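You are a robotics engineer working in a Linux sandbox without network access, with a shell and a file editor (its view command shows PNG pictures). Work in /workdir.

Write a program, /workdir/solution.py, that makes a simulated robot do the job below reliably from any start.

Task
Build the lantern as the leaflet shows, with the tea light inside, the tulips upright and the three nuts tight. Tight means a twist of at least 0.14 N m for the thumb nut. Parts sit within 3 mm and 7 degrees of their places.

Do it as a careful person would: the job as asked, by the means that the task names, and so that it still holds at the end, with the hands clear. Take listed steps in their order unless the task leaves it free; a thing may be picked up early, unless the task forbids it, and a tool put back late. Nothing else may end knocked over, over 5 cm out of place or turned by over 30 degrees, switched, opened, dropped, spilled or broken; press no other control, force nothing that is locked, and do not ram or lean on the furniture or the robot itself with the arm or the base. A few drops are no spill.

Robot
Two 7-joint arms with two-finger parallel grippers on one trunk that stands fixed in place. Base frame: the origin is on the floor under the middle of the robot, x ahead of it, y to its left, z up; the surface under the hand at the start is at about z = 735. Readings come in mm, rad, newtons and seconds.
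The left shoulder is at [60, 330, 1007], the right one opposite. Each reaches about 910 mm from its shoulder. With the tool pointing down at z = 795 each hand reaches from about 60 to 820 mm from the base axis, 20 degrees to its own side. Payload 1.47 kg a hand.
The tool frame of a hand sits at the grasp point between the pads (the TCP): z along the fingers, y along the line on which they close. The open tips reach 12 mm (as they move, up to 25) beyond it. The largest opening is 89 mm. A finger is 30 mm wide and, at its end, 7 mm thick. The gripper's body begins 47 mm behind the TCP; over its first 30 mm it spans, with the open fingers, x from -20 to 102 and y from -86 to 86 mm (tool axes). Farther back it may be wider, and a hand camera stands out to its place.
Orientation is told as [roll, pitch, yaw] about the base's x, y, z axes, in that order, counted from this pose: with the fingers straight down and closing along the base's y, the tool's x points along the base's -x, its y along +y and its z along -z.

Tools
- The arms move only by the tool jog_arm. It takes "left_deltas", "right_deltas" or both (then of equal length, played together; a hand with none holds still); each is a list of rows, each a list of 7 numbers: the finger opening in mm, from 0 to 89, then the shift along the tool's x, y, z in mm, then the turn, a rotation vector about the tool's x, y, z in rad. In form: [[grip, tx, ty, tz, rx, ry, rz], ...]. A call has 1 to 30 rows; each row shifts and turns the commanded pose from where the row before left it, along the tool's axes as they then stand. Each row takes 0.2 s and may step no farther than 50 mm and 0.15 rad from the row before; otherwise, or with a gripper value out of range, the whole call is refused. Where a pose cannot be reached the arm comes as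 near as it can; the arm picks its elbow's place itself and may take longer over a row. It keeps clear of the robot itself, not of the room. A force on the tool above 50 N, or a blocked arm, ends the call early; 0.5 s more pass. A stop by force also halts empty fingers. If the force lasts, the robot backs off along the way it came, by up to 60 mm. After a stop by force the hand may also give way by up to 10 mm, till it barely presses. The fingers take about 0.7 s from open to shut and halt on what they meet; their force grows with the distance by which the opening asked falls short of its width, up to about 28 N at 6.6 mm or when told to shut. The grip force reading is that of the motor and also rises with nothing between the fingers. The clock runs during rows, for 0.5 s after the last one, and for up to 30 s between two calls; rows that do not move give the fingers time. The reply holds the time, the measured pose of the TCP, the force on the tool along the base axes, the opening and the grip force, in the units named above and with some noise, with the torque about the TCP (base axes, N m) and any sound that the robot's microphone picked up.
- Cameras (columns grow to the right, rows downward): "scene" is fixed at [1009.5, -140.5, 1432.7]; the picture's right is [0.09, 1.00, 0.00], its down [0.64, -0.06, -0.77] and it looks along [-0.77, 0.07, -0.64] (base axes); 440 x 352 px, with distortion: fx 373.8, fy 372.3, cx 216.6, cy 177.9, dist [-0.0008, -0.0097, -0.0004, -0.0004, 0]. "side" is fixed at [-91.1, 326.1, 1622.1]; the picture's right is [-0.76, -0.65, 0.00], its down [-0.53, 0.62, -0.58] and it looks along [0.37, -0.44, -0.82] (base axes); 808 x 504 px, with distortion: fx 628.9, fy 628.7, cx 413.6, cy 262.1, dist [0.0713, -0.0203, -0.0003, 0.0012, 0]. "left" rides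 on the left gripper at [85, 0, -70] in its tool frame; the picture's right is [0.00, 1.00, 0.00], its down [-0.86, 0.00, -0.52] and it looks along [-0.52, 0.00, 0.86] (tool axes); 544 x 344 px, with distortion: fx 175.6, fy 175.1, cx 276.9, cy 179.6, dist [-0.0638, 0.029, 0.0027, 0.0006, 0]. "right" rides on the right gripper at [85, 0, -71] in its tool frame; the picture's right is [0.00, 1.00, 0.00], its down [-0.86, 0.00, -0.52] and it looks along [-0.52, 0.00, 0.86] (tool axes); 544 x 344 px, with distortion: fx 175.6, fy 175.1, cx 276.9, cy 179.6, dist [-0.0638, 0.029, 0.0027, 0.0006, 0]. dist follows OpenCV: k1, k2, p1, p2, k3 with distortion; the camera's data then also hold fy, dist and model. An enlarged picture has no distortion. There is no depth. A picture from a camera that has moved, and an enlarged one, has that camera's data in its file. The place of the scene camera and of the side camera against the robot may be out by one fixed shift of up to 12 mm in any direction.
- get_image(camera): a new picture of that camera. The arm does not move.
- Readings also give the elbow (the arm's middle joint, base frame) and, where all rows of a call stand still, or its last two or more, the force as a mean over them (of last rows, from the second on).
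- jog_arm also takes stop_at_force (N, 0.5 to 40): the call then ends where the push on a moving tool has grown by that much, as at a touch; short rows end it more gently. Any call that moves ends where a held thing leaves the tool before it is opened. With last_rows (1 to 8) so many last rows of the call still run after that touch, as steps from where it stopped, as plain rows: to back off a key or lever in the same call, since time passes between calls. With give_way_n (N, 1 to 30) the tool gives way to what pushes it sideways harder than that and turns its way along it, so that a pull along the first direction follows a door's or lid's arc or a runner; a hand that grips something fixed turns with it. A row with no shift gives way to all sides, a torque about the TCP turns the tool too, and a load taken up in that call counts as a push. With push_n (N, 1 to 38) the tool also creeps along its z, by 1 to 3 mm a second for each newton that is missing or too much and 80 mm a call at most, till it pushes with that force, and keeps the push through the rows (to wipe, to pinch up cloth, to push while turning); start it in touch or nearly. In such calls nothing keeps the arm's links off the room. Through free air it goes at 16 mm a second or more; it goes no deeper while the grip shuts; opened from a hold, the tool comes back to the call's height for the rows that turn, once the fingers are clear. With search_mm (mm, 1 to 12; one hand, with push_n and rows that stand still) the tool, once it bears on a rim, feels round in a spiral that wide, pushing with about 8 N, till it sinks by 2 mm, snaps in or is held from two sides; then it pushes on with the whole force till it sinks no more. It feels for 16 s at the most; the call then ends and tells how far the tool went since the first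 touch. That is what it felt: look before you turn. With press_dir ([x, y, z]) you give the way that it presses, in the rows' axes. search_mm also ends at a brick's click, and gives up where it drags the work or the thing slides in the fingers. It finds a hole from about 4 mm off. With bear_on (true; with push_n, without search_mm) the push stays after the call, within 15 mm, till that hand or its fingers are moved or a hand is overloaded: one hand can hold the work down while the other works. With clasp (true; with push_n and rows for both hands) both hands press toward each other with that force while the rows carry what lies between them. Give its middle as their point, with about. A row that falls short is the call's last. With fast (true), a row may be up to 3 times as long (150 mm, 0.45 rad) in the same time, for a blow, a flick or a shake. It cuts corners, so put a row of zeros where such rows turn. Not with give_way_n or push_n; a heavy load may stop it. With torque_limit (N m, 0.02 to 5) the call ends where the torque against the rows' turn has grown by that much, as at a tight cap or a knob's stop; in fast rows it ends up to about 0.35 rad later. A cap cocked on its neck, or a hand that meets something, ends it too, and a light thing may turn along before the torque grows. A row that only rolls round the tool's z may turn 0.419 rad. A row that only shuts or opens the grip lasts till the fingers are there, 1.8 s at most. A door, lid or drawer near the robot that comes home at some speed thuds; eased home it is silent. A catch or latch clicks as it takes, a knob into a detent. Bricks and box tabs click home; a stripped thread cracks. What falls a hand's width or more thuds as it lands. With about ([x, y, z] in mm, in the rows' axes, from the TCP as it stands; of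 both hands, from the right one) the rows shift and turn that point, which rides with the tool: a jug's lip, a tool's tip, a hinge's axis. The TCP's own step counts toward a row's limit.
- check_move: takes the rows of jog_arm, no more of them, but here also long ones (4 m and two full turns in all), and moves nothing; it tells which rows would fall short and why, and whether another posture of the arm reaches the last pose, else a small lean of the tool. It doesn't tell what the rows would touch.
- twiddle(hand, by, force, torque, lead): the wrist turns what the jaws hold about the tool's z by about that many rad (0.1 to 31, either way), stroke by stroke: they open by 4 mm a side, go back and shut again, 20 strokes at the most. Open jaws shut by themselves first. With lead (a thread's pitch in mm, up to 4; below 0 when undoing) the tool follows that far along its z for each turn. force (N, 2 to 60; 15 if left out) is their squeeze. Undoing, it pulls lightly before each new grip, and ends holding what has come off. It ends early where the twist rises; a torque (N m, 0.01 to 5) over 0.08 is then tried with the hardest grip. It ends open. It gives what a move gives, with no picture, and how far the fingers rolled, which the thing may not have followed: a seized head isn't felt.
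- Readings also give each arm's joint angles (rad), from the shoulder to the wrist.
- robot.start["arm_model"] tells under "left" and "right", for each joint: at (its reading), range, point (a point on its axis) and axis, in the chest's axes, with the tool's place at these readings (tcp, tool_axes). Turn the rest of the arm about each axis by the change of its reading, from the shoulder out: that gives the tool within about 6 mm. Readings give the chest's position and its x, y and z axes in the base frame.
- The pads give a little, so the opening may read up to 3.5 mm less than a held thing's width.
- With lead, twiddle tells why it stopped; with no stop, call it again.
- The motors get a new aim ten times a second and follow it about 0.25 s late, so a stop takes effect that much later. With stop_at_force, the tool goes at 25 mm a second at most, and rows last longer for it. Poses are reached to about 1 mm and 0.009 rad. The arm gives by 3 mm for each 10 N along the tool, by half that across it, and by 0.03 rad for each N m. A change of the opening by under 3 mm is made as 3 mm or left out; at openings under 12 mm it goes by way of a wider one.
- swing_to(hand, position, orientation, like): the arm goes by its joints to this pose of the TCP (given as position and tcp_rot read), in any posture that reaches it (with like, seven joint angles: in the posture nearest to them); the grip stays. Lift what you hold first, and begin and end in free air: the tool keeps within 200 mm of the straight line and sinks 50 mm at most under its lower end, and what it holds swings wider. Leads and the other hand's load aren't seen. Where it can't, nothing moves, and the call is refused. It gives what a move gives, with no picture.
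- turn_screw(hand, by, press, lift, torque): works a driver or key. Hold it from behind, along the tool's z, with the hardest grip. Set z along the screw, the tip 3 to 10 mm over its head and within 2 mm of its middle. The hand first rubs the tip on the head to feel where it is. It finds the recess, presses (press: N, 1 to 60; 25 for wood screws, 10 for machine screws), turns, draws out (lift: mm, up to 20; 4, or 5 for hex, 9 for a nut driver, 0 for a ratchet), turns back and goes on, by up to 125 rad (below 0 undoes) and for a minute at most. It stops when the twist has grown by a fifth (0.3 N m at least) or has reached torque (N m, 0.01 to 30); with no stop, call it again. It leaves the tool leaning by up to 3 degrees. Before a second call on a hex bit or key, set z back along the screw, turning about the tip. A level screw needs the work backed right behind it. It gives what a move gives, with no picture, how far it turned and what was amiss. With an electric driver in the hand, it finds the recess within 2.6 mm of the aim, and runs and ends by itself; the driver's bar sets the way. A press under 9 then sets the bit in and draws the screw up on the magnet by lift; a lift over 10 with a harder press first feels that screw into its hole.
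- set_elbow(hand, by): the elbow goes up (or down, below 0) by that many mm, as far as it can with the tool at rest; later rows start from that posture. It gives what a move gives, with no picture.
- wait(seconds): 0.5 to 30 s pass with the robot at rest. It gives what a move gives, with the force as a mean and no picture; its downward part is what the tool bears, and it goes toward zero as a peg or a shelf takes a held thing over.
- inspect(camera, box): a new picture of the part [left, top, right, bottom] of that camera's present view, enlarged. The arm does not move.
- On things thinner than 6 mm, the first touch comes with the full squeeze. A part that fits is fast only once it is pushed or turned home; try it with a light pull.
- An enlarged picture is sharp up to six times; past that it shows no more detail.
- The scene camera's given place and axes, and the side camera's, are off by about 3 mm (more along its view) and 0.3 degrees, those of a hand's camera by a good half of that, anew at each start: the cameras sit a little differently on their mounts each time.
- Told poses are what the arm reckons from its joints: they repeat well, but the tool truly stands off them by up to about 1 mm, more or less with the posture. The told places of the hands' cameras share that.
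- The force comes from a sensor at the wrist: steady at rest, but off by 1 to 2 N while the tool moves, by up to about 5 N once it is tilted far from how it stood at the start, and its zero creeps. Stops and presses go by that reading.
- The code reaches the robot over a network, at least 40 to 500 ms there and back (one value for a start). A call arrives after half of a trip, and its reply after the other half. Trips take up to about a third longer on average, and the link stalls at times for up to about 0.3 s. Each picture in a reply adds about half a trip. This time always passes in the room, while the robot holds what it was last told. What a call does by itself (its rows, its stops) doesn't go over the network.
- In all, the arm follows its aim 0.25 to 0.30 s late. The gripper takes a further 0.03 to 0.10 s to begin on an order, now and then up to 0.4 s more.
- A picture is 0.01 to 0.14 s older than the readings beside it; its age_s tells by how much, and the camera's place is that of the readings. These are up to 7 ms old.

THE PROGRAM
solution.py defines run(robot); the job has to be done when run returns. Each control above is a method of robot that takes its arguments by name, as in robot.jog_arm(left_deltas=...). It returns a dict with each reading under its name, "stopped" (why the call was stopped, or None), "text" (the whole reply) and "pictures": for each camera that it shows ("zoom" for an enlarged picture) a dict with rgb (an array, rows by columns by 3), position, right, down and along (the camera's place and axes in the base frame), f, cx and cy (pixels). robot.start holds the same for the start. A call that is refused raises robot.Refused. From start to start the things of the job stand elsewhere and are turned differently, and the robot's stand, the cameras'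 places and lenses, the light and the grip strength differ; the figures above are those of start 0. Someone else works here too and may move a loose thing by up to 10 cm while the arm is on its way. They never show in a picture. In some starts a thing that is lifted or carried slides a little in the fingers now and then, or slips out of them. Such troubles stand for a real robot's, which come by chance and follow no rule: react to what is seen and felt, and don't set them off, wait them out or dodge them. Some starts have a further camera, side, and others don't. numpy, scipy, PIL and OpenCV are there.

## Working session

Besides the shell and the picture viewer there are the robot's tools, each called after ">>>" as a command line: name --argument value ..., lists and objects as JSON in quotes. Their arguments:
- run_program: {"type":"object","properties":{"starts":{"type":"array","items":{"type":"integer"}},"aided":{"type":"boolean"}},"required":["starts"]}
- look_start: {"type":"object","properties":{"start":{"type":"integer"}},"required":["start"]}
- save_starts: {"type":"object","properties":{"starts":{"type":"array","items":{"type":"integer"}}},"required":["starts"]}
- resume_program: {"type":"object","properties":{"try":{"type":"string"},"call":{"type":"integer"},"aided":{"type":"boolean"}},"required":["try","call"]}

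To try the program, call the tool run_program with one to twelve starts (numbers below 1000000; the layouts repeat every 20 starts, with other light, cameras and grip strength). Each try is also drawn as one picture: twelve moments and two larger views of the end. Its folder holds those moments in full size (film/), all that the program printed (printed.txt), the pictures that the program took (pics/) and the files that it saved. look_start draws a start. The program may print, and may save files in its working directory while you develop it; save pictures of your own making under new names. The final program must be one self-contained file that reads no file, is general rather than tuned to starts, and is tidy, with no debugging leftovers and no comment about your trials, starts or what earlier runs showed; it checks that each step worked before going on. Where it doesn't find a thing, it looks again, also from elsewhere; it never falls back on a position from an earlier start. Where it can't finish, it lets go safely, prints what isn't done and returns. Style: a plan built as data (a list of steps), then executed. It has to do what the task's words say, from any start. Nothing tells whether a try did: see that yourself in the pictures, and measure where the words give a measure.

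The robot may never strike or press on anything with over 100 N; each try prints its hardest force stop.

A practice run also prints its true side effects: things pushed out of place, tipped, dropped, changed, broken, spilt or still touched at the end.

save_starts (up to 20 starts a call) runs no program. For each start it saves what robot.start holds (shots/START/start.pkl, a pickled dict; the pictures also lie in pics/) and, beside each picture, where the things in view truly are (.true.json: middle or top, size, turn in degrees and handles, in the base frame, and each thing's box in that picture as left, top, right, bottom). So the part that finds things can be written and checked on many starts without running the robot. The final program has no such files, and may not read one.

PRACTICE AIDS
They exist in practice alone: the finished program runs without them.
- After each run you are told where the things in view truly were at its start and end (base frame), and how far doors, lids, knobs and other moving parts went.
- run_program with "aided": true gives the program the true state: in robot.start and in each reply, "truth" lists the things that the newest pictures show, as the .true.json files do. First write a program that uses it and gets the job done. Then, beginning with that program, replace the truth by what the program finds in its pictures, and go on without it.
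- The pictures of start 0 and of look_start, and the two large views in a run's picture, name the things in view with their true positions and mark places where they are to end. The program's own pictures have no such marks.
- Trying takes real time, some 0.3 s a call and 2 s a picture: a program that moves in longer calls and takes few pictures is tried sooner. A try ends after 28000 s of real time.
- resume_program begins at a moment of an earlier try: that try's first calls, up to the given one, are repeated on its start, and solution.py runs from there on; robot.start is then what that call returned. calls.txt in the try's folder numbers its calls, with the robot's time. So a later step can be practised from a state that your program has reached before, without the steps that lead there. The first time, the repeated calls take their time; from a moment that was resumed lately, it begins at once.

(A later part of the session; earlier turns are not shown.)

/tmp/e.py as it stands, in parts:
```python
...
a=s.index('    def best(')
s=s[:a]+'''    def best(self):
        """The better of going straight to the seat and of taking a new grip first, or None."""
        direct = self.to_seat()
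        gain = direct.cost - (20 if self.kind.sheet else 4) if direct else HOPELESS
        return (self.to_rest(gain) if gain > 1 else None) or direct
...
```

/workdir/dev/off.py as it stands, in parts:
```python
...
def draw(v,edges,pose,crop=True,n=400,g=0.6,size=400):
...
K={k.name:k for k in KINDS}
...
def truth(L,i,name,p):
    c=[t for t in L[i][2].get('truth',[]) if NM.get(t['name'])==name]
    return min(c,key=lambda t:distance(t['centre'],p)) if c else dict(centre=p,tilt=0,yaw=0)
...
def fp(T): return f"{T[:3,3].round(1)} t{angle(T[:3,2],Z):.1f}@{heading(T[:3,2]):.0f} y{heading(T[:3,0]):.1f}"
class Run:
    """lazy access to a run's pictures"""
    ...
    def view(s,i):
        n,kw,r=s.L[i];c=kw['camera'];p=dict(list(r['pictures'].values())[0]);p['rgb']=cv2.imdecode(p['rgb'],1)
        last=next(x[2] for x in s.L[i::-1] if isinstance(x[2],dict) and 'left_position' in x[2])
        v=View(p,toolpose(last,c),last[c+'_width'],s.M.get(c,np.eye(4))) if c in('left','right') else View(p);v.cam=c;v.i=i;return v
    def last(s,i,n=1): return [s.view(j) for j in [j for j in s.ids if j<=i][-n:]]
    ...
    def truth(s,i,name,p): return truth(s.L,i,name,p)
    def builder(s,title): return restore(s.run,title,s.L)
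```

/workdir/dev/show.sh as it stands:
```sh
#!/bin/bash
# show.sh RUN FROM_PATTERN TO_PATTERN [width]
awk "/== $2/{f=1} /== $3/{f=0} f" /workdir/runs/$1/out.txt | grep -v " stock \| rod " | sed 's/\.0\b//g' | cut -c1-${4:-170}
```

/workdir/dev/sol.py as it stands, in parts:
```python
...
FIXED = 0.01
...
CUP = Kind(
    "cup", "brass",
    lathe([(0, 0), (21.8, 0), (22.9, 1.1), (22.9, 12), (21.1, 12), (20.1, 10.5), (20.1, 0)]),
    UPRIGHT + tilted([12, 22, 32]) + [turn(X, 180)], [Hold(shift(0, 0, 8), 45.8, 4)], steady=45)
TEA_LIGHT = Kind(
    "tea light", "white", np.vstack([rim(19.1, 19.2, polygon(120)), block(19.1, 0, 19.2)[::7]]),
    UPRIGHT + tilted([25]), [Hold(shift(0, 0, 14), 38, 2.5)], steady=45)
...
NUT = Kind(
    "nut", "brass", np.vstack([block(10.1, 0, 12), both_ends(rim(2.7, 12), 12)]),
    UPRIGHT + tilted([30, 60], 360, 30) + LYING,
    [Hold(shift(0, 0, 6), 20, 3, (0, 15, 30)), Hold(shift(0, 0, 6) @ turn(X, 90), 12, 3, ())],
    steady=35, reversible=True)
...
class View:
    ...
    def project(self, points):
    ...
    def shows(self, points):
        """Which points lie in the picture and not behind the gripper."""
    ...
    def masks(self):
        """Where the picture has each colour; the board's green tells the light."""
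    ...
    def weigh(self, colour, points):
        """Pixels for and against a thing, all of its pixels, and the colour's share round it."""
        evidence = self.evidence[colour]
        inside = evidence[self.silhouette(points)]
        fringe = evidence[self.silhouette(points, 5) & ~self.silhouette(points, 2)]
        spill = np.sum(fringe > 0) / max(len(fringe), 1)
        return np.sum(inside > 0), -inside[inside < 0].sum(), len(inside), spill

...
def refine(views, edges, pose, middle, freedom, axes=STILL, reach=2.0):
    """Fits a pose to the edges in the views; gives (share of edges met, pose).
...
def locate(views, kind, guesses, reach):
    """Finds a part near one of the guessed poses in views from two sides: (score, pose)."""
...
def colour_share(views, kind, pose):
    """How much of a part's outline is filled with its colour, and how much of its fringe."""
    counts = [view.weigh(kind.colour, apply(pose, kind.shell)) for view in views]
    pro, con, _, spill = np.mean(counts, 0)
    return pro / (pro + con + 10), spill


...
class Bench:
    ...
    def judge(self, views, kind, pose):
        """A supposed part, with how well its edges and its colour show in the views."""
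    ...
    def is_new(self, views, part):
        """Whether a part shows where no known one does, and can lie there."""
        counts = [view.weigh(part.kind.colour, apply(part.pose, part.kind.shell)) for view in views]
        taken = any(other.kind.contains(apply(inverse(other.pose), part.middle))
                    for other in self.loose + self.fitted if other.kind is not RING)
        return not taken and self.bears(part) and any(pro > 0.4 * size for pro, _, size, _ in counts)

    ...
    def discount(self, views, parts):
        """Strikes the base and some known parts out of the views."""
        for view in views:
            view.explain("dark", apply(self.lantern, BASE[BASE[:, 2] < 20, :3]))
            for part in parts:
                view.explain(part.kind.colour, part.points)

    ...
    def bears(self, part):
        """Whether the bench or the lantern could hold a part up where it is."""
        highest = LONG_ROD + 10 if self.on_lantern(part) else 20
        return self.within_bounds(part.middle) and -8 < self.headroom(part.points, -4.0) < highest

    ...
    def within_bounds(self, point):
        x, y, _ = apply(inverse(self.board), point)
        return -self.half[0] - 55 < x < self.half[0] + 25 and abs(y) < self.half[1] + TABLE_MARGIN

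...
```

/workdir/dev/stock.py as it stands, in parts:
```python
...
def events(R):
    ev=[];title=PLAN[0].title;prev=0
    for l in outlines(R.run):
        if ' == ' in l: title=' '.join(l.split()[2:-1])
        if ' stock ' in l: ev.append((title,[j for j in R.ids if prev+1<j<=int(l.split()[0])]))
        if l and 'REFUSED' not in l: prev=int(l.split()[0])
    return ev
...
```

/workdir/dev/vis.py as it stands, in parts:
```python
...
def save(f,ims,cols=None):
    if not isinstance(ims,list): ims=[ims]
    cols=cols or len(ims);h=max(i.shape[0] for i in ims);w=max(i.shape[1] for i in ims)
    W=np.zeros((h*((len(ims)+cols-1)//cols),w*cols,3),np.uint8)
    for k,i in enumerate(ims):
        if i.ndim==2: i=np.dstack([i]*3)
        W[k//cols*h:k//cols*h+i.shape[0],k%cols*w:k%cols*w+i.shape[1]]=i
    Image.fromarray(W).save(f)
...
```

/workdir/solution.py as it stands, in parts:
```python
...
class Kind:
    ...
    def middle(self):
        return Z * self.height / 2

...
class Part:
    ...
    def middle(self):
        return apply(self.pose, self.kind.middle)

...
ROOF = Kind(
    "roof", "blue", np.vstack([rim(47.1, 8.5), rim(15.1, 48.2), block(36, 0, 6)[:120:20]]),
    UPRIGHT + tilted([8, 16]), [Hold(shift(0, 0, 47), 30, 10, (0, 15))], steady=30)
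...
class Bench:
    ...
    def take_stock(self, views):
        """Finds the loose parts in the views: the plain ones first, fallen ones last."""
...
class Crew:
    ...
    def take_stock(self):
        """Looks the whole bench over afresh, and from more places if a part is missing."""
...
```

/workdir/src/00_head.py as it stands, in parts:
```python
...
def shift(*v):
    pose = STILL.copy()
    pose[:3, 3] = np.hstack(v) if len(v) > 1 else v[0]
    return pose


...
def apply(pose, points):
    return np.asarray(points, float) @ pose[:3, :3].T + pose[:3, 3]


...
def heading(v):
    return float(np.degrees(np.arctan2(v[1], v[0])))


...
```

```bash
cd /workdir; cat > /tmp/a.py <<'E'
from stock import *
R=Run('015_start5');ev=events(R)
for e in (1,14):
    t,ids=ev[e]
    b=R.builder(t).bench
    print(t,b.board[:3,3],heading(b.board[:3,0]),b.half,b.top)
    V=[R.view(i) for i in ids]
    b.discount(V,b.fitted)
    for m in ([460,-306,746],[396,-382,734],[506,-381,735]):
        p=b.judge(V,NUT,shift(m));print(p.merit,p.middle,b.is_new(V,p),b.bears(p),b.within_bounds(p.middle))
        print([ (v.i,v.cam,v.shows(p.middle),v.weigh('brass',apply(p.pose,NUT.shell))) for v in V])
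E
timeout 300 dev/py /tmp/a.py
```

```text
tea light in the cup [535.06  50.58 745.46] 0.08959428220987321 [160.62 401.16] 745.4636127692419
0.635735188094135 [ 459.97 -305.92  752.59] False True True
[(240, 'left', np.False_, (np.int64(0), np.float32(-0.0), 0, np.float64(0.0))), (244, 'left', np.False_, (np.int64(0), np.float32(-0.0), 0, np.float64(0.0))), (248, 'left', np.True_, (np.int64(297), np.float32(24.2), 323, np.float64(0.0))), (253, 'right', np.True_, (np.int64(233), np.float32(0.8), 235, np.float64(0.0))), (257, 'right', np.True_, (np.int64(380), np.float32(5.6000004), 394, np.float64(0.0))), (261, 'right', np.False_, (np.int64(50), np.float32(1.8), 70, np.float64(0.0))), (267, 'left', np.False_, (np.int64(0), np.float32(-0.0), 0, np.float64(0.0)))]
0.16830862418344855 [ 396.32 -381.9   740.5 ] False True True
[(240, 'left', np.False_, (np.int64(0), np.float32(-0.0), 0, np.float64(0.0))), (244, 'left', np.False_, (np.int64(0), np.float32(-0.0), 0, np.float64(0.0))), (248, 'left', np.True_, (np.int64(162), np.float32(20.0), 224, np.float64(0.0))), (253, 'right', np.True_, (np.int64(0), np.float32(80.40001), 201, np.float64(0.0))), (257, 'right', np.True_, (np.int64(54), np.float32(114.000015), 339, np.float64(0.0))), (261, 'right', np.False_, (np.int64(0), np.float32(-0.0), 0, np.float64(0.0))), (267, 'left', np.False_, (np.int64(0), np.float32(-0.0), 0, np.float64(0.0)))]
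0.2545871156605947 [ 506.02 -381.47  740.35] False True True
[(240, 'left', np.False_, (np.int64(0), np.float32(-0.0), 0, np.float64(0.0))), (244, 'left', np.False_, (np.int64(0), np.float32(-0.0), 0, np.float64(0.0))), (248, 'left', np.False_, (np.int64(0), np.float32(-0.0), 0, np.float64(0.0))), (253, 'right', np.True_, (np.int64(229), np.float32(22.400002), 285, np.float64(0.0))), (257, 'right', np.True_, (np.int64(55), np.float32(154.40002), 441, np.float64(0.0))), (261, 'right', np.False_, (np.int64(0), np.float32(-0.0), 0, np.float64(0.0))), (267, 'left', np.False_, (np.int64(0), np.float32(-0.0), 0, np.float64(0.0)))]
nut 1 on its rod [535.06  50.58 745.46] 0.08959428220987321 [160.62 401.16] 745.4636127692419
0.6576478141360875 [ 459.86 -305.89  751.72] True True True
[(1418, 'right', np.True_, (np.int64(379), np.float32(7.2000003), 397, np.float64(0.0))), (1422, 'right', np.True_, (np.int64(238), np.float32(3.8000002), 246, np.float64(0.0))), (1426, 'right', np.True_, (np.int64(320), np.float32(13.199999), 335, np.float64(0.0))), (1431, 'left', np.False_, (np.int64(0), np.float32(-0.0), 0, np.float64(0.0))), (1435, 'left', np.False_, (np.int64(0), np.float32(-0.0), 0, np.float64(0.0))), (1439, 'left', np.False_, (np.int64(0), np.float32(-0.0), 0, np.float64(0.0))), (1443, 'left', np.False_, (np.int64(0), np.float32(-0.0), 0, np.float64(0.0))), (1447, 'left', np.False_, (np.int64(41), np.float32(35.2), 99, np.float64(0.0)))]
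0.023996946214727605 [ 396.01 -381.77  740.21] True True True
[(1418, 'right', np.True_, (np.int64(47), np.float32(114.8), 334, np.float64(0.0))), (1422, 'right', np.True_, (np.int64(0), np.float32(84.000015), 210, np.float64(0.0))), (1426, 'right', np.False_, (np.int64(123), np.float32(11.199999), 167, np.float64(0.0))), (1431, 'left', np.False_, (np.int64(0), np.float32(-0.0), 0, np.float64(0.0))), (1435, 'left', np.False_, (np.int64(0), np.float32(-0.0), 0, np.float64(0.0))), (1439, 'left', np.False_, (np.int64(0), np.float32(-0.0), 0, np.float64(0.0))), (1443, 'left', np.False_, (np.int64(0), np.float32(-0.0), 0, np.float64(0.0))), (1447, 'left', np.False_, (np.int64(0), np.float32(-0.0), 0, np.float64(0.0)))]
0.23284241469091999 [ 505.84 -381.34  740.41] True True True
[(1418, 'right', np.True_, (np.int64(57), np.float32(155.20003), 445, np.float64(0.0))), (1422, 'right', np.True_, (np.int64(210), np.float32(32.000004), 290, np.float64(0.0))), (1426, 'right', np.False_, (np.int64(0), np.float32(-0.0), 0, np.float64(0.0))), (1431, 'left', np.False_, (np.int64(0), np.float32(-0.0), 0, np.float64(0.0))), (1435, 'left', np.False_, (np.int64(0), np.float32(-0.0), 0, np.float64(0.0))), (1439, 'left', np.False_, (np.int64(0), np.float32(-0.0), 0, np.float64(0.0))), (1443, 'left', np.False_, (np.int64(0), np.float32(-0.0), 0, np.float64(0.0))), (1447, 'left', np.False_, (np.int64(0), np.float32(-0.0), 0, np.float64(0.0)))]
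```

```bash
cd /workdir; cat > /tmp/a.py <<'E'
from stock import *
R=Run('015_start5');ev=events(R)
for e in (1,14):
    t,ids=ev[e]
    b=R.builder(t).bench
    V=[R.view(i) for i in ids]
    print([(p.kind.name,p.middle.round()) for p in b.fitted], [(p.kind.name,p.middle.round()) for p in b.refuted])
    sup=b.take_stock(V)
    print([(round(p.merit,2),p.middle.round()) for p in sup if p.kind is NUT and p.merit>.1])
    print([(p.kind.name,round(p.merit,2),p.middle.round()) for p in b.loose if p.kind in(NUT,ROOF)])
E
timeout 500 dev/py /tmp/a.py; diff <(cat src/*.py) <(head -n $(cat src/*.py | wc -l) runs/015_start5/solution.py)
```

```text
[('cup', array([570.,  49., 803.]))] []
[(np.float64(0.64), array([ 460., -306.,  753.])), (np.float64(0.17), array([ 396., -382.,  741.])), (np.float64(0.26), array([ 506., -381.,  740.])), (np.float64(0.13), array([ 552., -291.,  757.])), (np.float64(0.11), array([534., 231., 752.])), (np.float64(0.64), array([ 460., -306.,  753.])), (np.float64(0.51), array([ 459., -308.,  752.])), (np.float64(0.64), array([ 460., -306.,  753.])), (np.float64(0.5), array([ 459., -308.,  752.])), (np.float64(0.64), array([ 460., -306.,  753.])), (np.float64(0.24), array([ 456., -308.,  755.])), (np.float64(0.25), array([ 506., -382.,  740.])), (np.float64(0.18), array([ 505., -384.,  740.])), (np.float64(0.17), array([ 396., -382.,  740.])), (np.float64(0.14), array([520., 308., 757.])), (np.float64(0.11), array([ 549., -285.,  750.])), (np.float64(0.15), array([ 552., -291.,  757.])), (np.float64(0.17), array([ 396., -382.,  740.])), (np.float64(0.26), array([ 560., -289.,  776.])), (np.float64(0.17), array([ 396., -382.,  741.])), (np.float64(0.11), array([ 549., -285.,  750.])), (np.float64(0.15), array([ 552., -291.,  757.])), (np.float64(0.17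), array([ 396., -382.,  740.])), (np.float64(0.26), array([ 560., -289.,  776.])), (np.float64(0.17), array([ 396., -382.,  741.]))]
[('roof', np.float64(0.81), array([ 555., -286.,  769.])), ('nut', np.float64(0.64), array([ 460., -306.,  753.])), ('nut', np.float64(0.26), array([ 506., -381.,  740.])), ('nut', np.float64(0.17), array([ 396., -382.,  741.]))]
[('cup', array([570.,  49., 803.])), ('tea light', array([570.,  49., 809.])), ('post', array([570., 111., 804.])), ('post', array([516.,  80., 804.])), ('post', array([516.,  18., 804.])), ('post', array([570., -13., 804.])), ('post', array([623.,  18., 804.])), ('post', array([623.,  80., 804.])), ('blue panel', array([516.,  49., 805.])), ('blue panel', array([597.,   2., 805.])), ('blue panel', array([597.,  95., 805.])), ('yellow panel', array([543.,  95., 805.])), ('yellow panel', array([543.,   2., 805.])), ('yellow panel', array([624.,  49., 804.])), ('ring', array([570.,  49., 849.]))] [('tea light', array([361., 126., 761.]))]
[(np.float64(0.13), array([ 550., -285.,  755.])), (np.float64(0.66), array([ 460., -306.,  752.])), (np.float64(0.47), array([ 459., -307.,  752.])), (np.float64(0.66), array([ 460., -306.,  752.])), (np.float64(0.46), array([ 459., -307.,  753.])), (np.float64(0.66), array([ 460., -306.,  752.])), (np.float64(0.23), array([ 456., -308.,  756.])), (np.float64(0.23), array([ 506., -381.,  740.])), (np.float64(0.13), array([ 505., -385.,  741.])), (np.float64(0.23), array([ 506., -381.,  740.])), (np.float64(0.13), array([ 505., -385.,  741.])), (np.float64(0.23), array([ 506., -381.,  740.]))]
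[('roof', np.float64(0.81), array([ 555., -286.,  769.])), ('nut', np.float64(0.66), array([ 460., -306.,  752.])), ('nut', np.float64(0.23), array([ 506., -381.,  740.])), ('nut', np.float64(0.08), array([559.,  22., 798.]))]
```

```bash
cd /workdir; grep " stock " runs/015_start5/out.txt | sed -n '2p;14p;15p;17p'; dev/show.sh 015_start5 "cup on" "post 1" | head -30
```

```text
267 stock ((ring 0.39 [580.0 -146.0 750.0] 0) (yell 0.37 [627.0 379.0 785.0] 1) (yell 0.32 [456.0 378.0 783.0] 1) (blue 0.31 [606.0 299.0 785.0] 179) (yell 0.31 [523.0 299.0 784.0] 2) (blue 0.27 [543.0 378.0 784.0] 2) (tea  0.34 [567.0 51.0 860.0] 13) (post 0.25 [619.0 228.0 788.0] 0) (post 0.23 [600.0 178.0 788.0] 0) (post 0.23 [451.0 229.0 789.0] 0) (nut 0.20 [538.0 229.0 757.0] 90) (post 0.19 [514.0 178.0 788.0] 0) (post 0.17 [430.0 179.0 788.0] 179) (nut 0.15 [552.0 -291.0 757.0] 28))
1407 stock ((nut 0.11 [557.0 -291.0 758.0] 27))
1447 stock ((nut 0.08 [559.0 22.0 798.0] 86))
1531 stock ()
116 == cup on the pedestal 154
122 measure cup 0.38 0.90 <[377.8 -60.1 758.1] yaw180 lean-1/1> moved [-0.8 -0.7 -1.6] (true [0.3 -0.8 0.9] 0)
127 last look 0.31 [1.4 -0.4 0.1] left <[372.6 -59.7 770.8] yaw357 lean-29/-1> hold 0 65.80 cost 15.06
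129 floor <[372.6 -60 769.8] yaw357 lean-29/-1> [-0.3 0 0.3]
130 grip 45.20 [-1.9 0.4 1.1] [1.1 0.1 2.5]
135 rest <[440.2 -56.9 768.4] tilt90@-60 yaw-59.8> tool <[433.2 -44.4 776.9] yaw120 lean60/-0> 2.86
145 measure cup 0.39 0.92 <[438.4 -54.9 768.6] tilt88.7@-60 yaw119.4> moved [-1.8 2 0.4] (true [0.6 -1 1.2] 90)
151 last look 0.29 [0.6 -0.1 0] right <[444.7 -65.7 787.3] yaw300 lean14/-0> hold 0 65.80 cost 3.19
153 grip 45.60 [0.2 0.4 -0.4] [0.3 -0.7 -0.2]
158 rest <[441.1 -58.4 760.9] tilt45@-60 yaw-60> tool <[439.2 -55.5 783.7] yaw300 lean-30/0> 0.62
168 measure cup 0.53 1.00 <[439.8 -53.2 758.7] yaw180 lean0/-0> moved [-3.4 8.9 -12.4] (true [0.2 -0.8 0.3] 180)
174 measure cup 0.59 1.00 <[439.8 -53 758.7] yaw251 lean-0/-0> moved [-0.1 0.2 0] (true [0.2 -1 0.3] 180)
179 last look 0.45 [-0.1 0.4 -0.1] right <[437.9 -51.4 774.2] yaw319 lean-30/-0> hold 0 65.80 cost 15.50
181 grip 45.60 [0.2 0.1 -0.5] [-0.4 -0.1 0.5]
186 rest <[440.2 -67.3 768.4] tilt90@60 yaw65.6> tool <[432.5 -80.2 772.9] yaw240 lean60/-0> 1.45
196 measure cup 0.67 0.96 <[427.2 -84.8 746.2] tilt0.2@-77 yaw-151.4> moved [-16 -22.7 -16.2] (true [-0.2 -0.2 0.8] 0)
202 measure cup 0.65 0.96 <[427.4 -84.6 745.8] tilt0.3@-37 yaw-151.4> moved [0.2 0.1 -0.4] (true [-0.4 -0.3 1.2] 0)
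207 last look 0.62 [0.1 -0.8 0.1] right <[427.4 -84.7 772.9] yaw254 lean0/0> hold 0 65.80 cost 2.52
209 grip 45.60 [0.1 0.3 -0.5] [-0.6 -0 0]
214 in hand 0.67 [-0 0.6 -0.6] [-0 -0 -0.1] 45.60 (true [-0.6 -1.3 2] 0)
219 lower True [0.8 0.3 1.2] [0.1 0.3 0.2]
229 check cup 0.64 0.56 0.99 [0.3 0.4 0.8] [-0.1 -0.1 0] (true [-0.4 0.1 1.5] 0)
229 == tea light in the cup 436
236 measure tea light 0.10 0.98 <[356.6 121 745.2] tilt19.1@-149 yaw-70.6> moved [-6.8 -6.8 -6.5] (true [37.1 -33.3 2.8] 0)
273 measure tea light 0.52 0.95 <[569.8 49.9 804.3] yaw198 lean-0/8> moved [3.2 -2.3 -65.7] 
279 measure tea light 0.48 0.77 <[569.9 50 783.5] tilt5.4@-78 yaw0.1> moved [-0.1 0.6 -1.7] 
285 last look 0.19 [0.5 0.1 -0] right <[570.6 46.8 818.8] yaw207 lean1/-5> hold 0 58.00 cost 5.80
285 TROUBLE it has been moved None <[571.3 44.6 844.4] yaw207 lean1/-5>
290 == tea light in the cup 601
329 measure tea light 0.85 0.98 <[390.6 86.7 746.8] tilt0.1@-60 yaw0.1> moved [-2 -0.5 0.2] (true [0.4 -0.6 0.6] 0)
```

```bash
cd /workdir; dev/show.sh 015_start2 "find the" "post 1" | head -30; echo; dev/show.sh 015_start2 "blue panel 2" "zzz" | head -60
```

```text
2 == find the base and the parts 0
23 REFUSED swing_to it found no way there; nothing moved
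23 TROUBLE the arm cannot swing there (it found no way there; nothing moved) None <[410.8 -150.4 913.4] yaw90 lean30/-0>
27 == find the base and the parts 36
76 calib left [0.1 0.9 -0.8] [-0 0.8 -0.4] <[419.8 -2.1 746.8] tilt0@143 yaw90> [0.1 0.2 0.2 0 0.1 0.1]
119 calib right [-0.4 -0.4 2.1] [0.1 4.7 -3] <[419.2 -1.4 745.8] tilt0@143 yaw89.9> [0.3 0 0.2 0.2 0.1 0.1]
140 == cup on the pedestal 172
146 measure cup 0.40 0.98 <[217.9 -36.5 742.3] tilt22.5@170 yaw-106.9> moved [-0.6 -0.6 -1.9] (true [0.4 0.1 2.2] 25)
151 last look 0.19 [-0.1 -0.1 -0] left <[211.4 -37.8 768.3] yaw142 lean5/-11> hold 0 65.80 cost 1.07
151 TROUBLE it has been moved None <[205.1 -40.9 799.4] yaw142 lean5/-11>
156 == cup on the pedestal 233
183 measure cup 0.58 0.99 <[217.5 -35.1 742.9] tilt24@179 yaw-90.1> moved [-1.3 0.8 -0.8] (true [0.9 -0.9 1.6] 25)
189 last look 0.21 [0.4 -0.3 -0] left <[206.5 -35 767.6] yaw27 lean-21/-12> hold 0 65.80 cost 2.15
191 grip 45.60 [-0.4 0.4 0.1] [-0.3 -0.1 0.5]
196 in hand 0.58 [-0.1 0.7 0.2] [-0.1 -0 -0.1] 45.60 (true [-0.9 -0.1 1.6] 1)
199 lower True [0.5 -0.2 -1] [-0.5 0.7 0.2]
209 check cup 0.58 0.50 0.91 [0.6 -0.2 -0.5] [-0.1 1.2 0] (true [1.2 0.1 0.2] 0)
209 == tea light in the cup 343
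216 measure tea light 0.67 0.96 <[391.1 -125 747.4] tilt0.4@-107 yaw-0.1> moved [-0.5 0.3 0.6] (true [0.9 -0.9 -0] 0)
221 last look 0.80 [0.2 -0.6 -0.3] right <[391.1 -125.1 782.9] yaw210 lean-0/-0> hold 0 58.00 cost 2.07
223 grip 37.40 [-0.3 0.1 -0.2] [-0.2 0.4 0.3]
228 in hand 0.79 [-0.7 -1.2 1.8] [0 -0.4 -0.1] 37.40 (true [-1.5 0.8 0.3] 0)
233 lower True [0.5 0.1 0.2] [0.2 0.1 -0.1]
243 check tea light 0.70 0.62 0.97 [0.4 1.1 1.8] [0.3 -0.7 -0] (true [0.8 1.4 1.6] 0)

581 == blue panel 2 967
587 measure blue panel 0.58 0.77 <[391.2 329.7 745.3] tilt1.2@-41 yaw90.2> moved [-0.7 1.9 0.2] (true [-1 -1 1.3] 2)
592 last look 0.35 [0.4 -0 0] left <[392 329 812.7] yaw90 lean-0/-0> hold 0 22.00 cost 1.76
594 grip 2.00 [-2 -0.4 0.7] [0.1 -0.8 -0.3]
597 !! heard thud
597 INJECTED DROP 0.37 <[412.7 192.2 968.7] yaw69 lean-0/-0>
597 TROUBLE injected drop None <[412.7 192.2 968.7] yaw69 lean-0/-0>
607 check blue panel 0.17 0.09 0.00 [-0.5 0.1 0.1] [-0.2 0.3 -0.7] 
607 TROUBLE it is not in its place None <[514.3 -17.4 921.3] yaw60 lean-0/-0>
611 == blue panel 2 1008
651 measure blue panel 0.71 0.93 <[387.2 242.9 749.7] tilt81.4@-22 yaw-111.7> moved [1.3 -0.3 -0.4] (true [-0.3 -0.1 1.3] 79)
656 last look 0.41 [0.7 -0.7 -0] left <[408 232.6 773.4] yaw158 lean-6/-5> hold 4 71.00 cost 1.97
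658 grip 50.70 [0.4 -0.7 0.5] [0 -0.4 0.6]
663 rest <[255.9 -76.8 746.8] tilt75@-60 yaw30> tool <[265.9 -94.7 774.6] yaw120 lean0/0> 0.97
674 measure blue panel 0.59 0.94 <[254.1 -75.2 746.8] tilt88.7@-59 yaw30.5> moved [-0.8 0.7 -10.2] (true [1.8 -1.8 1.2] 90)
679 last look 0.70 [1.1 0.3 -0.3] right <[291.8 -138.9 770] yaw301 lean60/0> hold 2 71.00 cost 10.99
681 floor <[291.5 -138.6 769.2] yaw300 lean60/-0> [0.3 0 -0.4]
682 grip 50.70 [0.3 0.1 -0.6] [-1.1 0.3 0.5]
687 in hand 0.82 [0.3 0 0.3] [-0.3 -0.3 0.4] 50.70 (true [-0.9 0.6 0.9] 1)
690 lower True [0.1 0.4 31.7] [-0.8 0 -0.3]
692 in hand 0.81 [0.1 -0.1 -0.6] [-0.1 0.1 -0.1] 50.70 (true [-0.2 0.4 1.5] 0)
693 search stopped in row 8 (right hand): it sank and bears again, or is held from two sides; the commanded pose is now the measured one [-1.5 0.5 -17.9] [-0.8 0.9 -0.2]
694 lower False [-1.1 0.3 -4] [-0.7 -0.4 -1.3]
703 check blue panel 0.22 0.14 0.00 [-0.6 -0.2 0.3] [-0.1 0 0.7] 
703 TROUBLE it is not in its place None <[384.9 -91.4 920.7] yaw180 lean-0/0>
707 == blue panel 2 1244
735 measure blue panel 0.63 0.98 <[418.4 -94 760.9] tilt97.9@-161 yaw-70.2> moved [0.8 1.3 7.7] (true [0.6 -0.4 0.5] 98)
737 TROUBLE the place is out of reach None <[380.1 388.8 1125.9] yaw90 lean0/-0>
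741 == blue panel 2 1299
768 measure blue panel 0.55 0.97 <[418 -93.7 760.3] tilt97.5@-161 yaw109.8> moved [-0.4 0.5 -2.8] (true [1 -0.6 0.9] 98)
770 TROUBLE the place is out of reach None <[380.2 388.2 1125.6] yaw90 lean-0/-0>
774 == blue panel 2 1376
815 measure blue panel 0.63 0.98 <[418.5 -94.1 761.1] tilt98.1@-161 yaw-70.1> moved [-0.1 0.2 -2.2] (true [0.6 -0.2 0.5] 98)
817 TROUBLE the place is out of reach None <[379.8 388.1 1126] yaw90 lean-0/0>
821 == blue panel 2 1506
848 measure blue panel 0.63 0.97 <[418.2 -94.1 760.6] tilt97.7@-161 yaw-70.1> moved [0.3 0.7 -1.9] (true [0.9 -0.3 0.7] 98)
850 TROUBLE the place is out of reach None <[380.2 388 1125.7] yaw90 lean-0/-0>
854 == blue panel 2 1586
895 measure blue panel 0.58 0.98 <[418.2 -94.1 761.5] tilt98.3@-161 yaw-70.1> moved [-0.2 0.1 -1.6] (true [0.8 -0.3 0.2] 98)
900 last look 0.62 [0.4 -0.4 -0.2] right <[382.5 -118 772.3] yaw289 lean22/8> hold 10 89.00 cost 5.83
902 floor <[382.3 -118.1 770.8] yaw289 lean22/8> [-0.2 -0.2 -0.4]
903 grip 0.00 [-0.3 0 2] [-2.9 -1 6.4]
903 TROUBLE the fingers did not get hold of it None <[382.4 -117.8 779.4] yaw289 lean22/8>
909 cpu 647.07
```

```bash
cd /workdir; dev/show.sh 015_start8 "find the" "post 1" | head -30; echo; dev/show.sh 015_start8 "blue panel 2" "zzz" | head -30; grep "==" runs/015_start8/out.txt | tr '\n' ';'
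```

```text
2 == find the base and the parts 0
52 calib left [-1.5 1.3 2.2] [-0.5 1.1 1.6] <[469.2 97.6 746.3] tilt0@-127 yaw90> [0.1 0.1 0 0.3 0.2 0.1]
95 calib right [0 -1.1 3.5] [2 -0.9 -2] <[468.9 98.6 745.5] tilt0@-127 yaw90> [0.2 0 0.1 0.2 0 0.2]
116 == cup on the pedestal 133
122 measure cup 0.63 0.82 <[289.2 -60.4 745.3] tilt0.7@14 yaw-0> moved [-0 -0.2 -1.4] (true [0.7 0.4 1.7] 0)
127 last look 0.57 [0.1 0.2 0.1] left <[289.3 -60.4 772.4] yaw90 lean-0/0> hold 0 65.80 cost 1.37
129 grip 44.90 [0.2 0.1 0.2] [-0.2 0.2 0.5]
134 in hand 0.58 [0.7 0.4 -0.7] [0 0.1 0] 44.90 (true [0.2 -0 1.7] 0)
137 lower True [0.3 -0.2 0.5] [-0.3 0.3 0.7]
147 check cup 0.68 0.60 0.79 [0.3 -0.4 -0.5] [0.1 0 0] (true [0.8 0.4 0.7] 0)
147 == tea light in the cup 205
153 measure tea light 0.20 0.99 <[244.7 207.1 770] yaw208 lean10/11> moved [-7.3 -28.5 7.1] 
193 measure tea light 0.62 0.98 <[296.1 145.9 746.1] tilt3.4@-20 yaw0.3> moved [-1.9 0.8 -1.3] (true [1.1 0.4 1.3] 0)
198 last look 0.90 [0.3 0.3 0.1] left <[296.9 145.6 781.6] yaw105 lean-0/-0> hold 0 58.00 cost 2.07
200 grip 37.20 [-0.1 0.2 -0.3] [0.1 -0.4 0]
205 in hand 0.58 [0.2 0.3 -0.1] [0 -0 0] 37.20 (true [-1 -0.9 0.3] 0)
212 lower True [-0.5 0.6 0.3] [0 0.5 0.4]
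222 check tea light 0.81 0.73 0.97 [-0.3 -0.2 1.4] [0.6 0.3 -0] (true [-0.2 0.4 1.1] 0)

608 == blue panel 2 1023
614 measure blue panel 0.59 0.74 <[438 426.4 745.9] tilt3.1@11 yaw90.2> moved [1.5 -0.1 -0.2] (true [0.1 1 0.7] 2)
619 last look 0.35 [-0.6 -0.2 -0] left <[440.9 427 813.3] yaw90 lean-0/0> hold 0 22.00 cost 1.65
621 grip 1.90 [-2.3 0.5 -0.4] [-0.3 -0.3 0.3]
624 INJECTED DROP 0.82 <[485.8 120.8 968.8] yaw56 lean0/-0>
624 TROUBLE injected drop None <[485.8 120.8 968.8] yaw56 lean0/-0>
634 check blue panel 0.23 0.15 0.00 [0.2 1.1 -1.1] [-0.2 0.1 -0.4] 
634 TROUBLE it is not in its place None <[536.6 108.5 920.1] yaw90 lean0/0>
638 == blue panel 2 1064
678 measure blue panel 0.59 0.96 <[518.2 198.3 746.5] tilt88.6@-38 yaw51.7> moved [-0.7 0.5 0.4] (true [0.8 0.2 1.5] 90)
678 no move
684 measure blue panel 0.57 0.76 <[503 347.1 746.6] tilt3@3 yaw90.2> moved [0.8 0.2 0.7] (true [0.2 0.7 -0] 2)
689 last look 0.30 [-0.4 -1.5 -0] left <[505.8 347.3 814] yaw90 lean-0/0> hold 0 22.00 cost 1.69
691 grip 1.90 [-1 0.6 -0.6] [0.1 -0.5 -0.4]
696 in hand 0.88 [-1.6 0.5 0.4] [-0.1 0.4 -0.6] 1.90 (true [0.1 -0.1 0.5] 0)
700 lower True [0.8 -0.4 0.5] [-0.1 1 0]
710 check blue panel 0.86 0.78 0.81 [0.1 -0.7 -0.1] [0.1 0.1 -0.1] (true [0.9 -0.1 0.7] 0)
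710 == blue panel 3 1212
716 measure blue panel 0.59 0.94 <[518.6 198.7 751.8] tilt92.9@-38 yaw51.6> moved [0.4 0.4 3.3] (true [0.5 -0.2 -1.8] 90)
716 no move
790 measure blue panel 0.64 0.96 <[518.6 198.1 747.1] tilt90.5@-38 yaw51.8> moved [-0.1 0.3 -0.4] (true [0.4 0.3 1.5] 90)
790 no move
790 TROUBLE no blue panel is to be seen where the fingers can get at it None <[486 102.9 920.3] yaw270 lean0/0>
794 == blue panel 3 1402
834 measure blue panel 0.60 0.96 <[518.9 198.2 748.2] tilt91.1@-38 yaw51.7> moved [0.1 0.1 0.3] (true [0.2 0.3 1.5] 90)
834 no move
874 measure blue panel 0.61 0.94 <[518.4 198.2 753.5] tilt94@-38 yaw51.7> moved [-0.4 0.5 3] (true [0.7 0.2 -2.8] 90)
874 no move
914 measure blue panel 0.64 0.96 <[518.4 198.2 747.5] tilt90.7@-38 yaw-128.3> moved [-0.4 0.4 0.3] (true [0.6 0.3 1.5] 90)
914 no move
2 == find the base and the parts 0;116 == cup on the pedestal 133;147 == tea light in the cup 205;222 == post 1 356;257 == post 2 414;287 == post 2 455;355 == post 3 596;390 == post 4 652;426 == post 5 704;456 == post 5 744;522 == post 6 879;576 == blue panel 1 974;608 == blue panel 2 1023;638 == blue panel 2 1064;710 == blue panel 3 1212;794 == blue panel 3 1402;918 == blue panel 3 1711;1042 == blue panel 3 2029;1160 == blue panel 3 2332;1284 == blue panel 3 2628;1402 == blue panel 3 2905;
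```

```bash
cd /workdir; cat > /tmp/a.py <<'E'
from stock import *
R=Run('015_start5')
V=R.last(122,2);name,p0,p1=R.K[122][1]
print(R.truth(122,'cup',p1[:3,3]))
up=shift(378.1,-60.9,746)
s,p2=refine(V,CUP.edges,up,CUP.middle,[3,3,3,5,5,FIXED]);print(s,fp(p2),colour_share(V,CUP,p2),colour_share(V,CUP,p1))
s,p3=locate(V,CUP,[up],10);print(s,fp(p3),colour_share(V,CUP,p3))
save('/tmp/a.png',np.vstack([np.hstack([draw(v,CUP.edges,p) for v in V]+[draw(V[0],CUP.edges,p,n=3)]) for p in (p1,p2)]))
E
timeout 300 dev/py /tmp/a.py; timeout 280 dev/py dev/stock.py 015_start5 015_start8 015_start2
```

```text
{'name': 'candle cup', 'centre': [378.0, -61.0, 753.0], 'size': [46.0, 46.0, 12.0], 'yaw': -53.0, 'tilt': 0, 'foot_top_z': [747.0, 759.0]}
0.5314216613255023 [377.6 -60.4 745.5] t0.3@140 y-0.0 (np.float64(0.8966867355478292), np.float64(0.0)) (np.float64(0.8953896450141803), np.float64(0.0))
0.5524729580813353 [377.4 -60.3 745.4] t1.4@9 y0.0 (np.float64(0.89580888192029), np.float64(0.0))Traceback (most recent call last):
  File "/workdir/dev/stock.py", line 25, in <module>
    for j in k or [0]: test(R,*ev[int(j)],True)
                       ~~~~^^^^^^^^^^^^^^^^^^^^
  File "/workdir/dev/stock.py", line 10, in test
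    b=R.builder(title).bench;b.loose=[];V=[R.view(i) for i in ids];t0=time.time();sup=b.take_stock(V)
      ~~~~~~~~~^^^^^^^
  File "/workdir/dev/off.py", line 143, in builder
    def builder(s,title): return restore(s.run,title,s.L)
                                 ~~~~~~~^^^^^^^^^^^^^^^^^
  File "/workdir/dev/off.py", line 116, in restore
    st=pickle.load(open(f'/workdir/runs/{run}/states.pkl','rb'))[title]
       ~~~~~~~~~~~~~~~~~~~~~~~~~~~~~~~~~~~~~~~~~~~~~~~~~~~~~~~~~^^^^^^^
KeyError: 'find the base and the parts'
```

View /tmp/a.png

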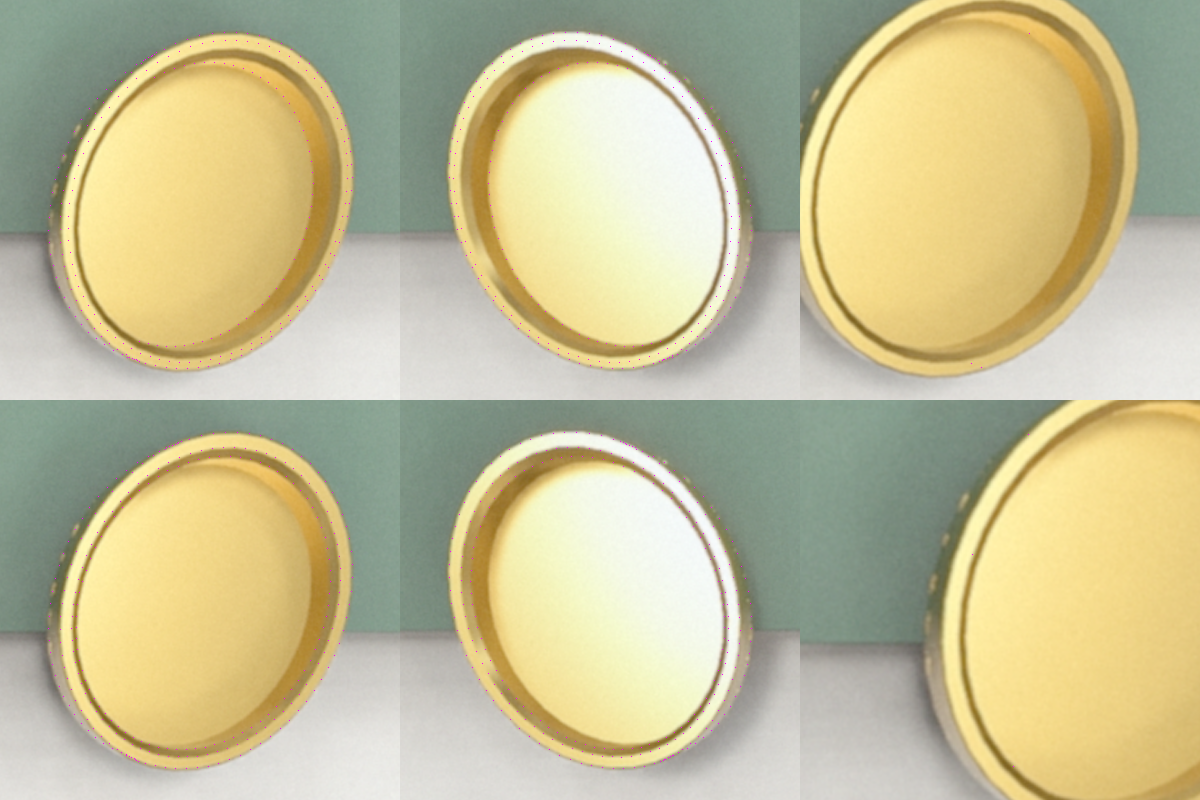

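```bash
cd /workdir; sed -i 's/ev=\[\];title=PLAN\[0\].title;prev=0/ev=[];prev=0/; s/title=. ..join(l.split()\[2:-1\])$/title=" ".join(l.split()[2:-1]).replace("find the base and the parts","cup on the pedestal")/' dev/stock.py; sed -i 's/^    ev=\[\];prev=0/    ev=[];prev=0;title="cup on the pedestal"/' dev/stock.py; head -8 dev/stock.py; timeout 500 dev/py dev/stock.py 015_start5 015_start8 015_start2
```

```text
from off import *
def events(R):
    ev=[];prev=0;title="cup on the pedestal"
    for l in outlines(R.run):
        if ' == ' in l: title=" ".join(l.split()[2:-1]).replace("find the base and the parts","cup on the pedestal")
        if ' stock ' in l: ev.append((title,[j for j in R.ids if prev+1<j<=int(l.split()[0])]))
        if l and 'REFUSED' not in l: prev=int(l.split()[0])
    return ev
015_start5 116 cup on the pedestal 5 views 71 s ro80 ri67 ye44 cu39 ye37 po35 po31 ye31 po29 po29 po29 po25 bl25 bl35 bl32 
  extra ['nut 0.67 [ 460. -306.  752.] 1', 'nut 0.32 [ 396. -382.  740.] 1', 'nut 0.22 [ 506. -381.  741.] 179', 'tea light 0.09 [361. 126. 761.] 148'] 
  missed {('tea light', (391.0, 86.0, 757.0), 0)}
  rejected ['roo 0.22 [ 566. -287.  774.]', 'nut 0.21 [ 555. -284.  772.]', 'nut 0.21 [ 555. -284.  772.]', 'nut 0.17 [ 558. -291.  757.]']
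015_start8 116 cup on the pedestal 5 views 76 s ri69 cu48 ye44 ye43 po32 po31 po30 po27 po27 ro27 po26 ye42 bl36 bl34 bl28 
  extra ['nut 0.33 [ 366. -317.  744.] 91', 'nut 0.30 [ 420. -336.  740.] 1', 'nut 0.35 [ 265. -148.  745.] 48', 'tea light 0.14 [254. 235. 754.] 61'] 
  missed {('tea light', (298.0, 146.0, 757.0), 0)}
  rejected ['nut 0.30 [ 519. -331.  770.]', 'nut 0.27 [425. 334. 806.]', 'nut 0.22 [419. 368. 757.]', 'nut 0.18 [425. 340. 810.]']
015_start2 140 cup on the pedestal 5 views 38 s ri66 ro62 te60 ye41 ye40 cu34 ye33 po29 po29 po29 po28 bl27 po27 po27 bl33 bl22 
  extra ['nut 0.64 [ 312. -206.  752.] 1', 'nut 0.54 [ 260. -287.  752.] 1', 'nut 0.48 [ 234. -219.  752.] 1']
  rejected ['roo 0.26 [ 313. -427.  770.]', 'roo 0.25 [ 313. -427.  772.]', 'nut 0.17 [278. 129. 755.]', 'nut 0.15 [369. 237. 758.]']
```

```bash
cd /workdir; cat > /tmp/a.py <<'E'
from stock import *
rows=[]
for run,p in (('015_start5',[391,86,757]),('015_start8',[298,146,757])):
    R=Run(run);t,ids=events(R)[0];V=[R.view(i) for i in ids];b=R.builder(t).bench;b.loose=[]
    r=[];r2=[]
    for v in V:
        u=v.project(np.array(p,float));print(v.i,v.cam,u,v.shows(np.array(p,float)),v.shows(apply(shift(p),TEA_LIGHT.body)).mean())
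        im=gam(v.rgb,.6).copy();m=im.copy();m[v.masks['white']>0]=(255,0,255)
        r.append(cv2.resize(im,(340,216)));r2.append(cv2.resize(m,(340,216)))
    rows+=[np.hstack(r),np.hstack(r2)]
    q=b.judge(V,TEA_LIGHT,shift(p[0],p[1],747));print(q.merit)
save('/tmp/a.png',np.vstack(rows))
E
timeout 300 dev/py /tmp/a.py
```

```text
99 right [-48.6  278.83] False 0.0
103 right [ 71.87 282.71] True 1.0
107 right [238.84 283.44] True 1.0
112 left [444.64 273.18] False 0.0
116 left [432.66 282.39] True 1.0
0.3222960583420556
99 right [-60.79 266.67] False 0.0
103 right [ 64.55 273.06] True 1.0
107 right [236.42 273.59] True 1.0
112 left [446.85 259.65] False 0.1
116 left [437.2  269.08] True 1.0
0.37374375199544496
```

View /tmp/a.png

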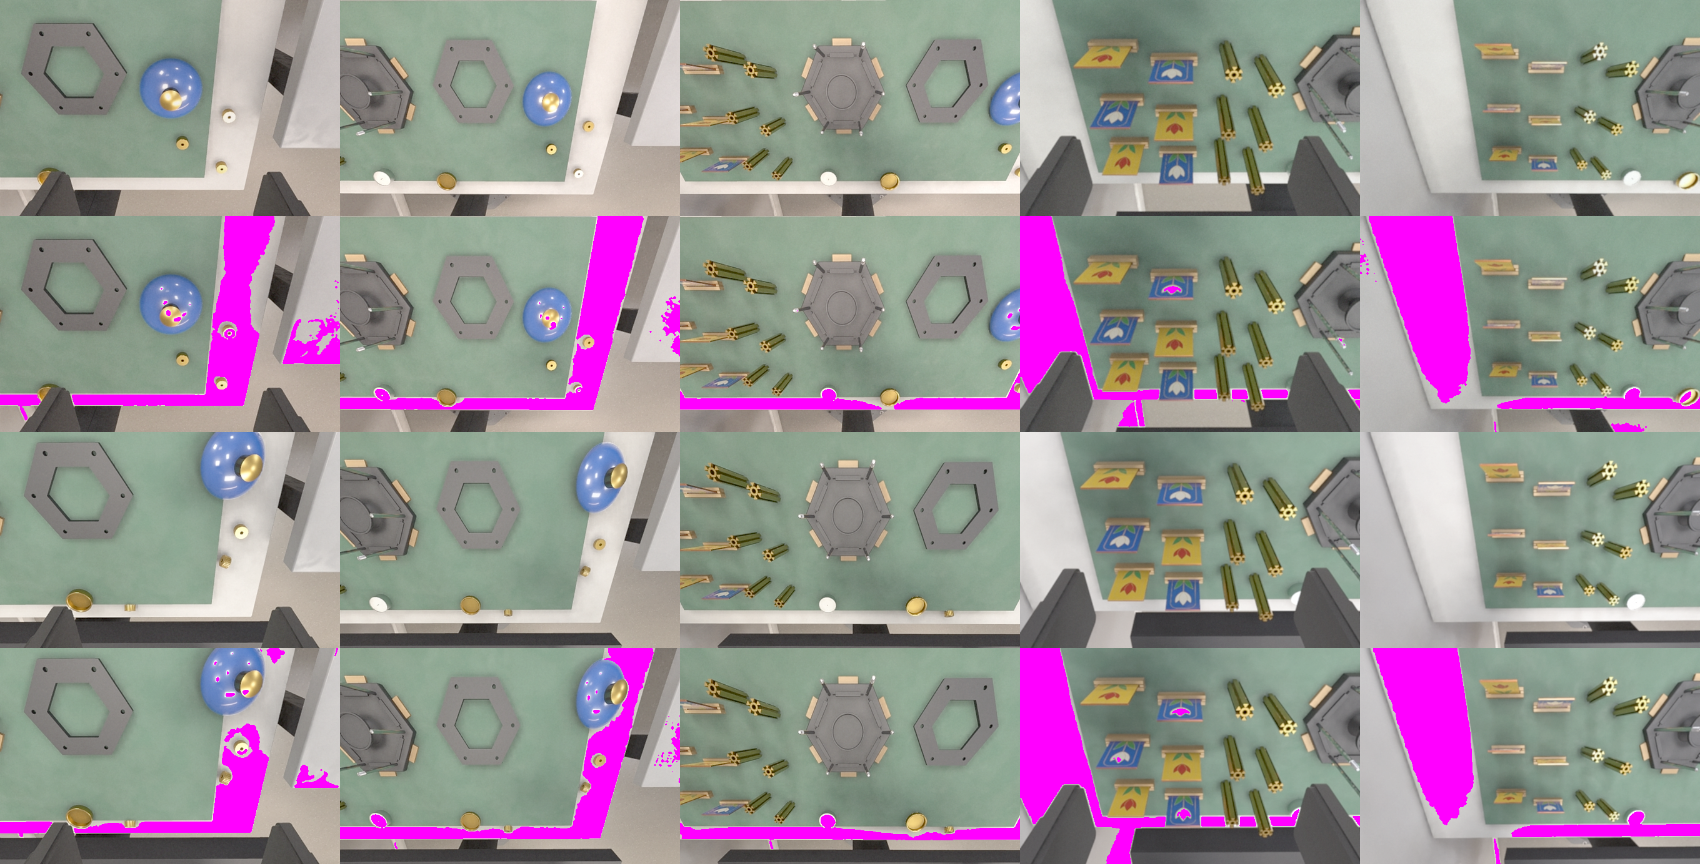

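```bash
cd /workdir; cat > /tmp/a.py <<'E'
from stock import *
R=Run('015_start5');ev=events(R);ims=[];ms=[]
for e in (0,1,2,3,5,6):
  for i in ev[e][1]:
    v=R.view(i)
    for p in ([396,-382,746],[506,-381,746]):
        p=np.array(p,float)
        if v.cam=='right' and v.shows(p+[[14,14,0],[-14,-14,0],[14,-14,0]]).all():
            u=np.rint(v.project(p)).astype(int);s=np.s_[u[1]-20:u[1]+20,u[0]-20:u[0]+20]
            if v.rgb[s].shape[:2]!=(40,40): continue
            im=v.rgb[s].astype(np.uint8);m=im.copy();m[v.masks['brass'][s]>0]=(255,0,255)
            ims.append(cv2.resize(np.vstack([im,m]),None,fx=3,fy=3,interpolation=cv2.INTER_NEAREST))
            if len(ims)<9: print(v.rgb[u[1],u[0]+4],v.rgb[u[1]+17,u[0]])
ims=ims[:24]
while len(ims)%12: ims.append(0*ims[0])
save('/tmp/a.png',np.vstack([np.hstack(ims[k:k+12]) for k in range(0,len(ims),12)]))
E
timeout 300 dev/py /tmp/a.py
```

```text
[236. 221. 140.] [226. 213. 202.]
[236. 224. 212.] [203. 190. 178.]
[255. 255. 253.] [231. 218. 206.]
[228. 176.  80.] [221. 208. 197.]
[254. 247. 224.] [233. 219. 208.]
[201. 154.  72.] [233. 217. 206.]
[255. 254. 233.] [246. 233. 220.]
[255. 252. 204.] [209. 195. 185.]
```

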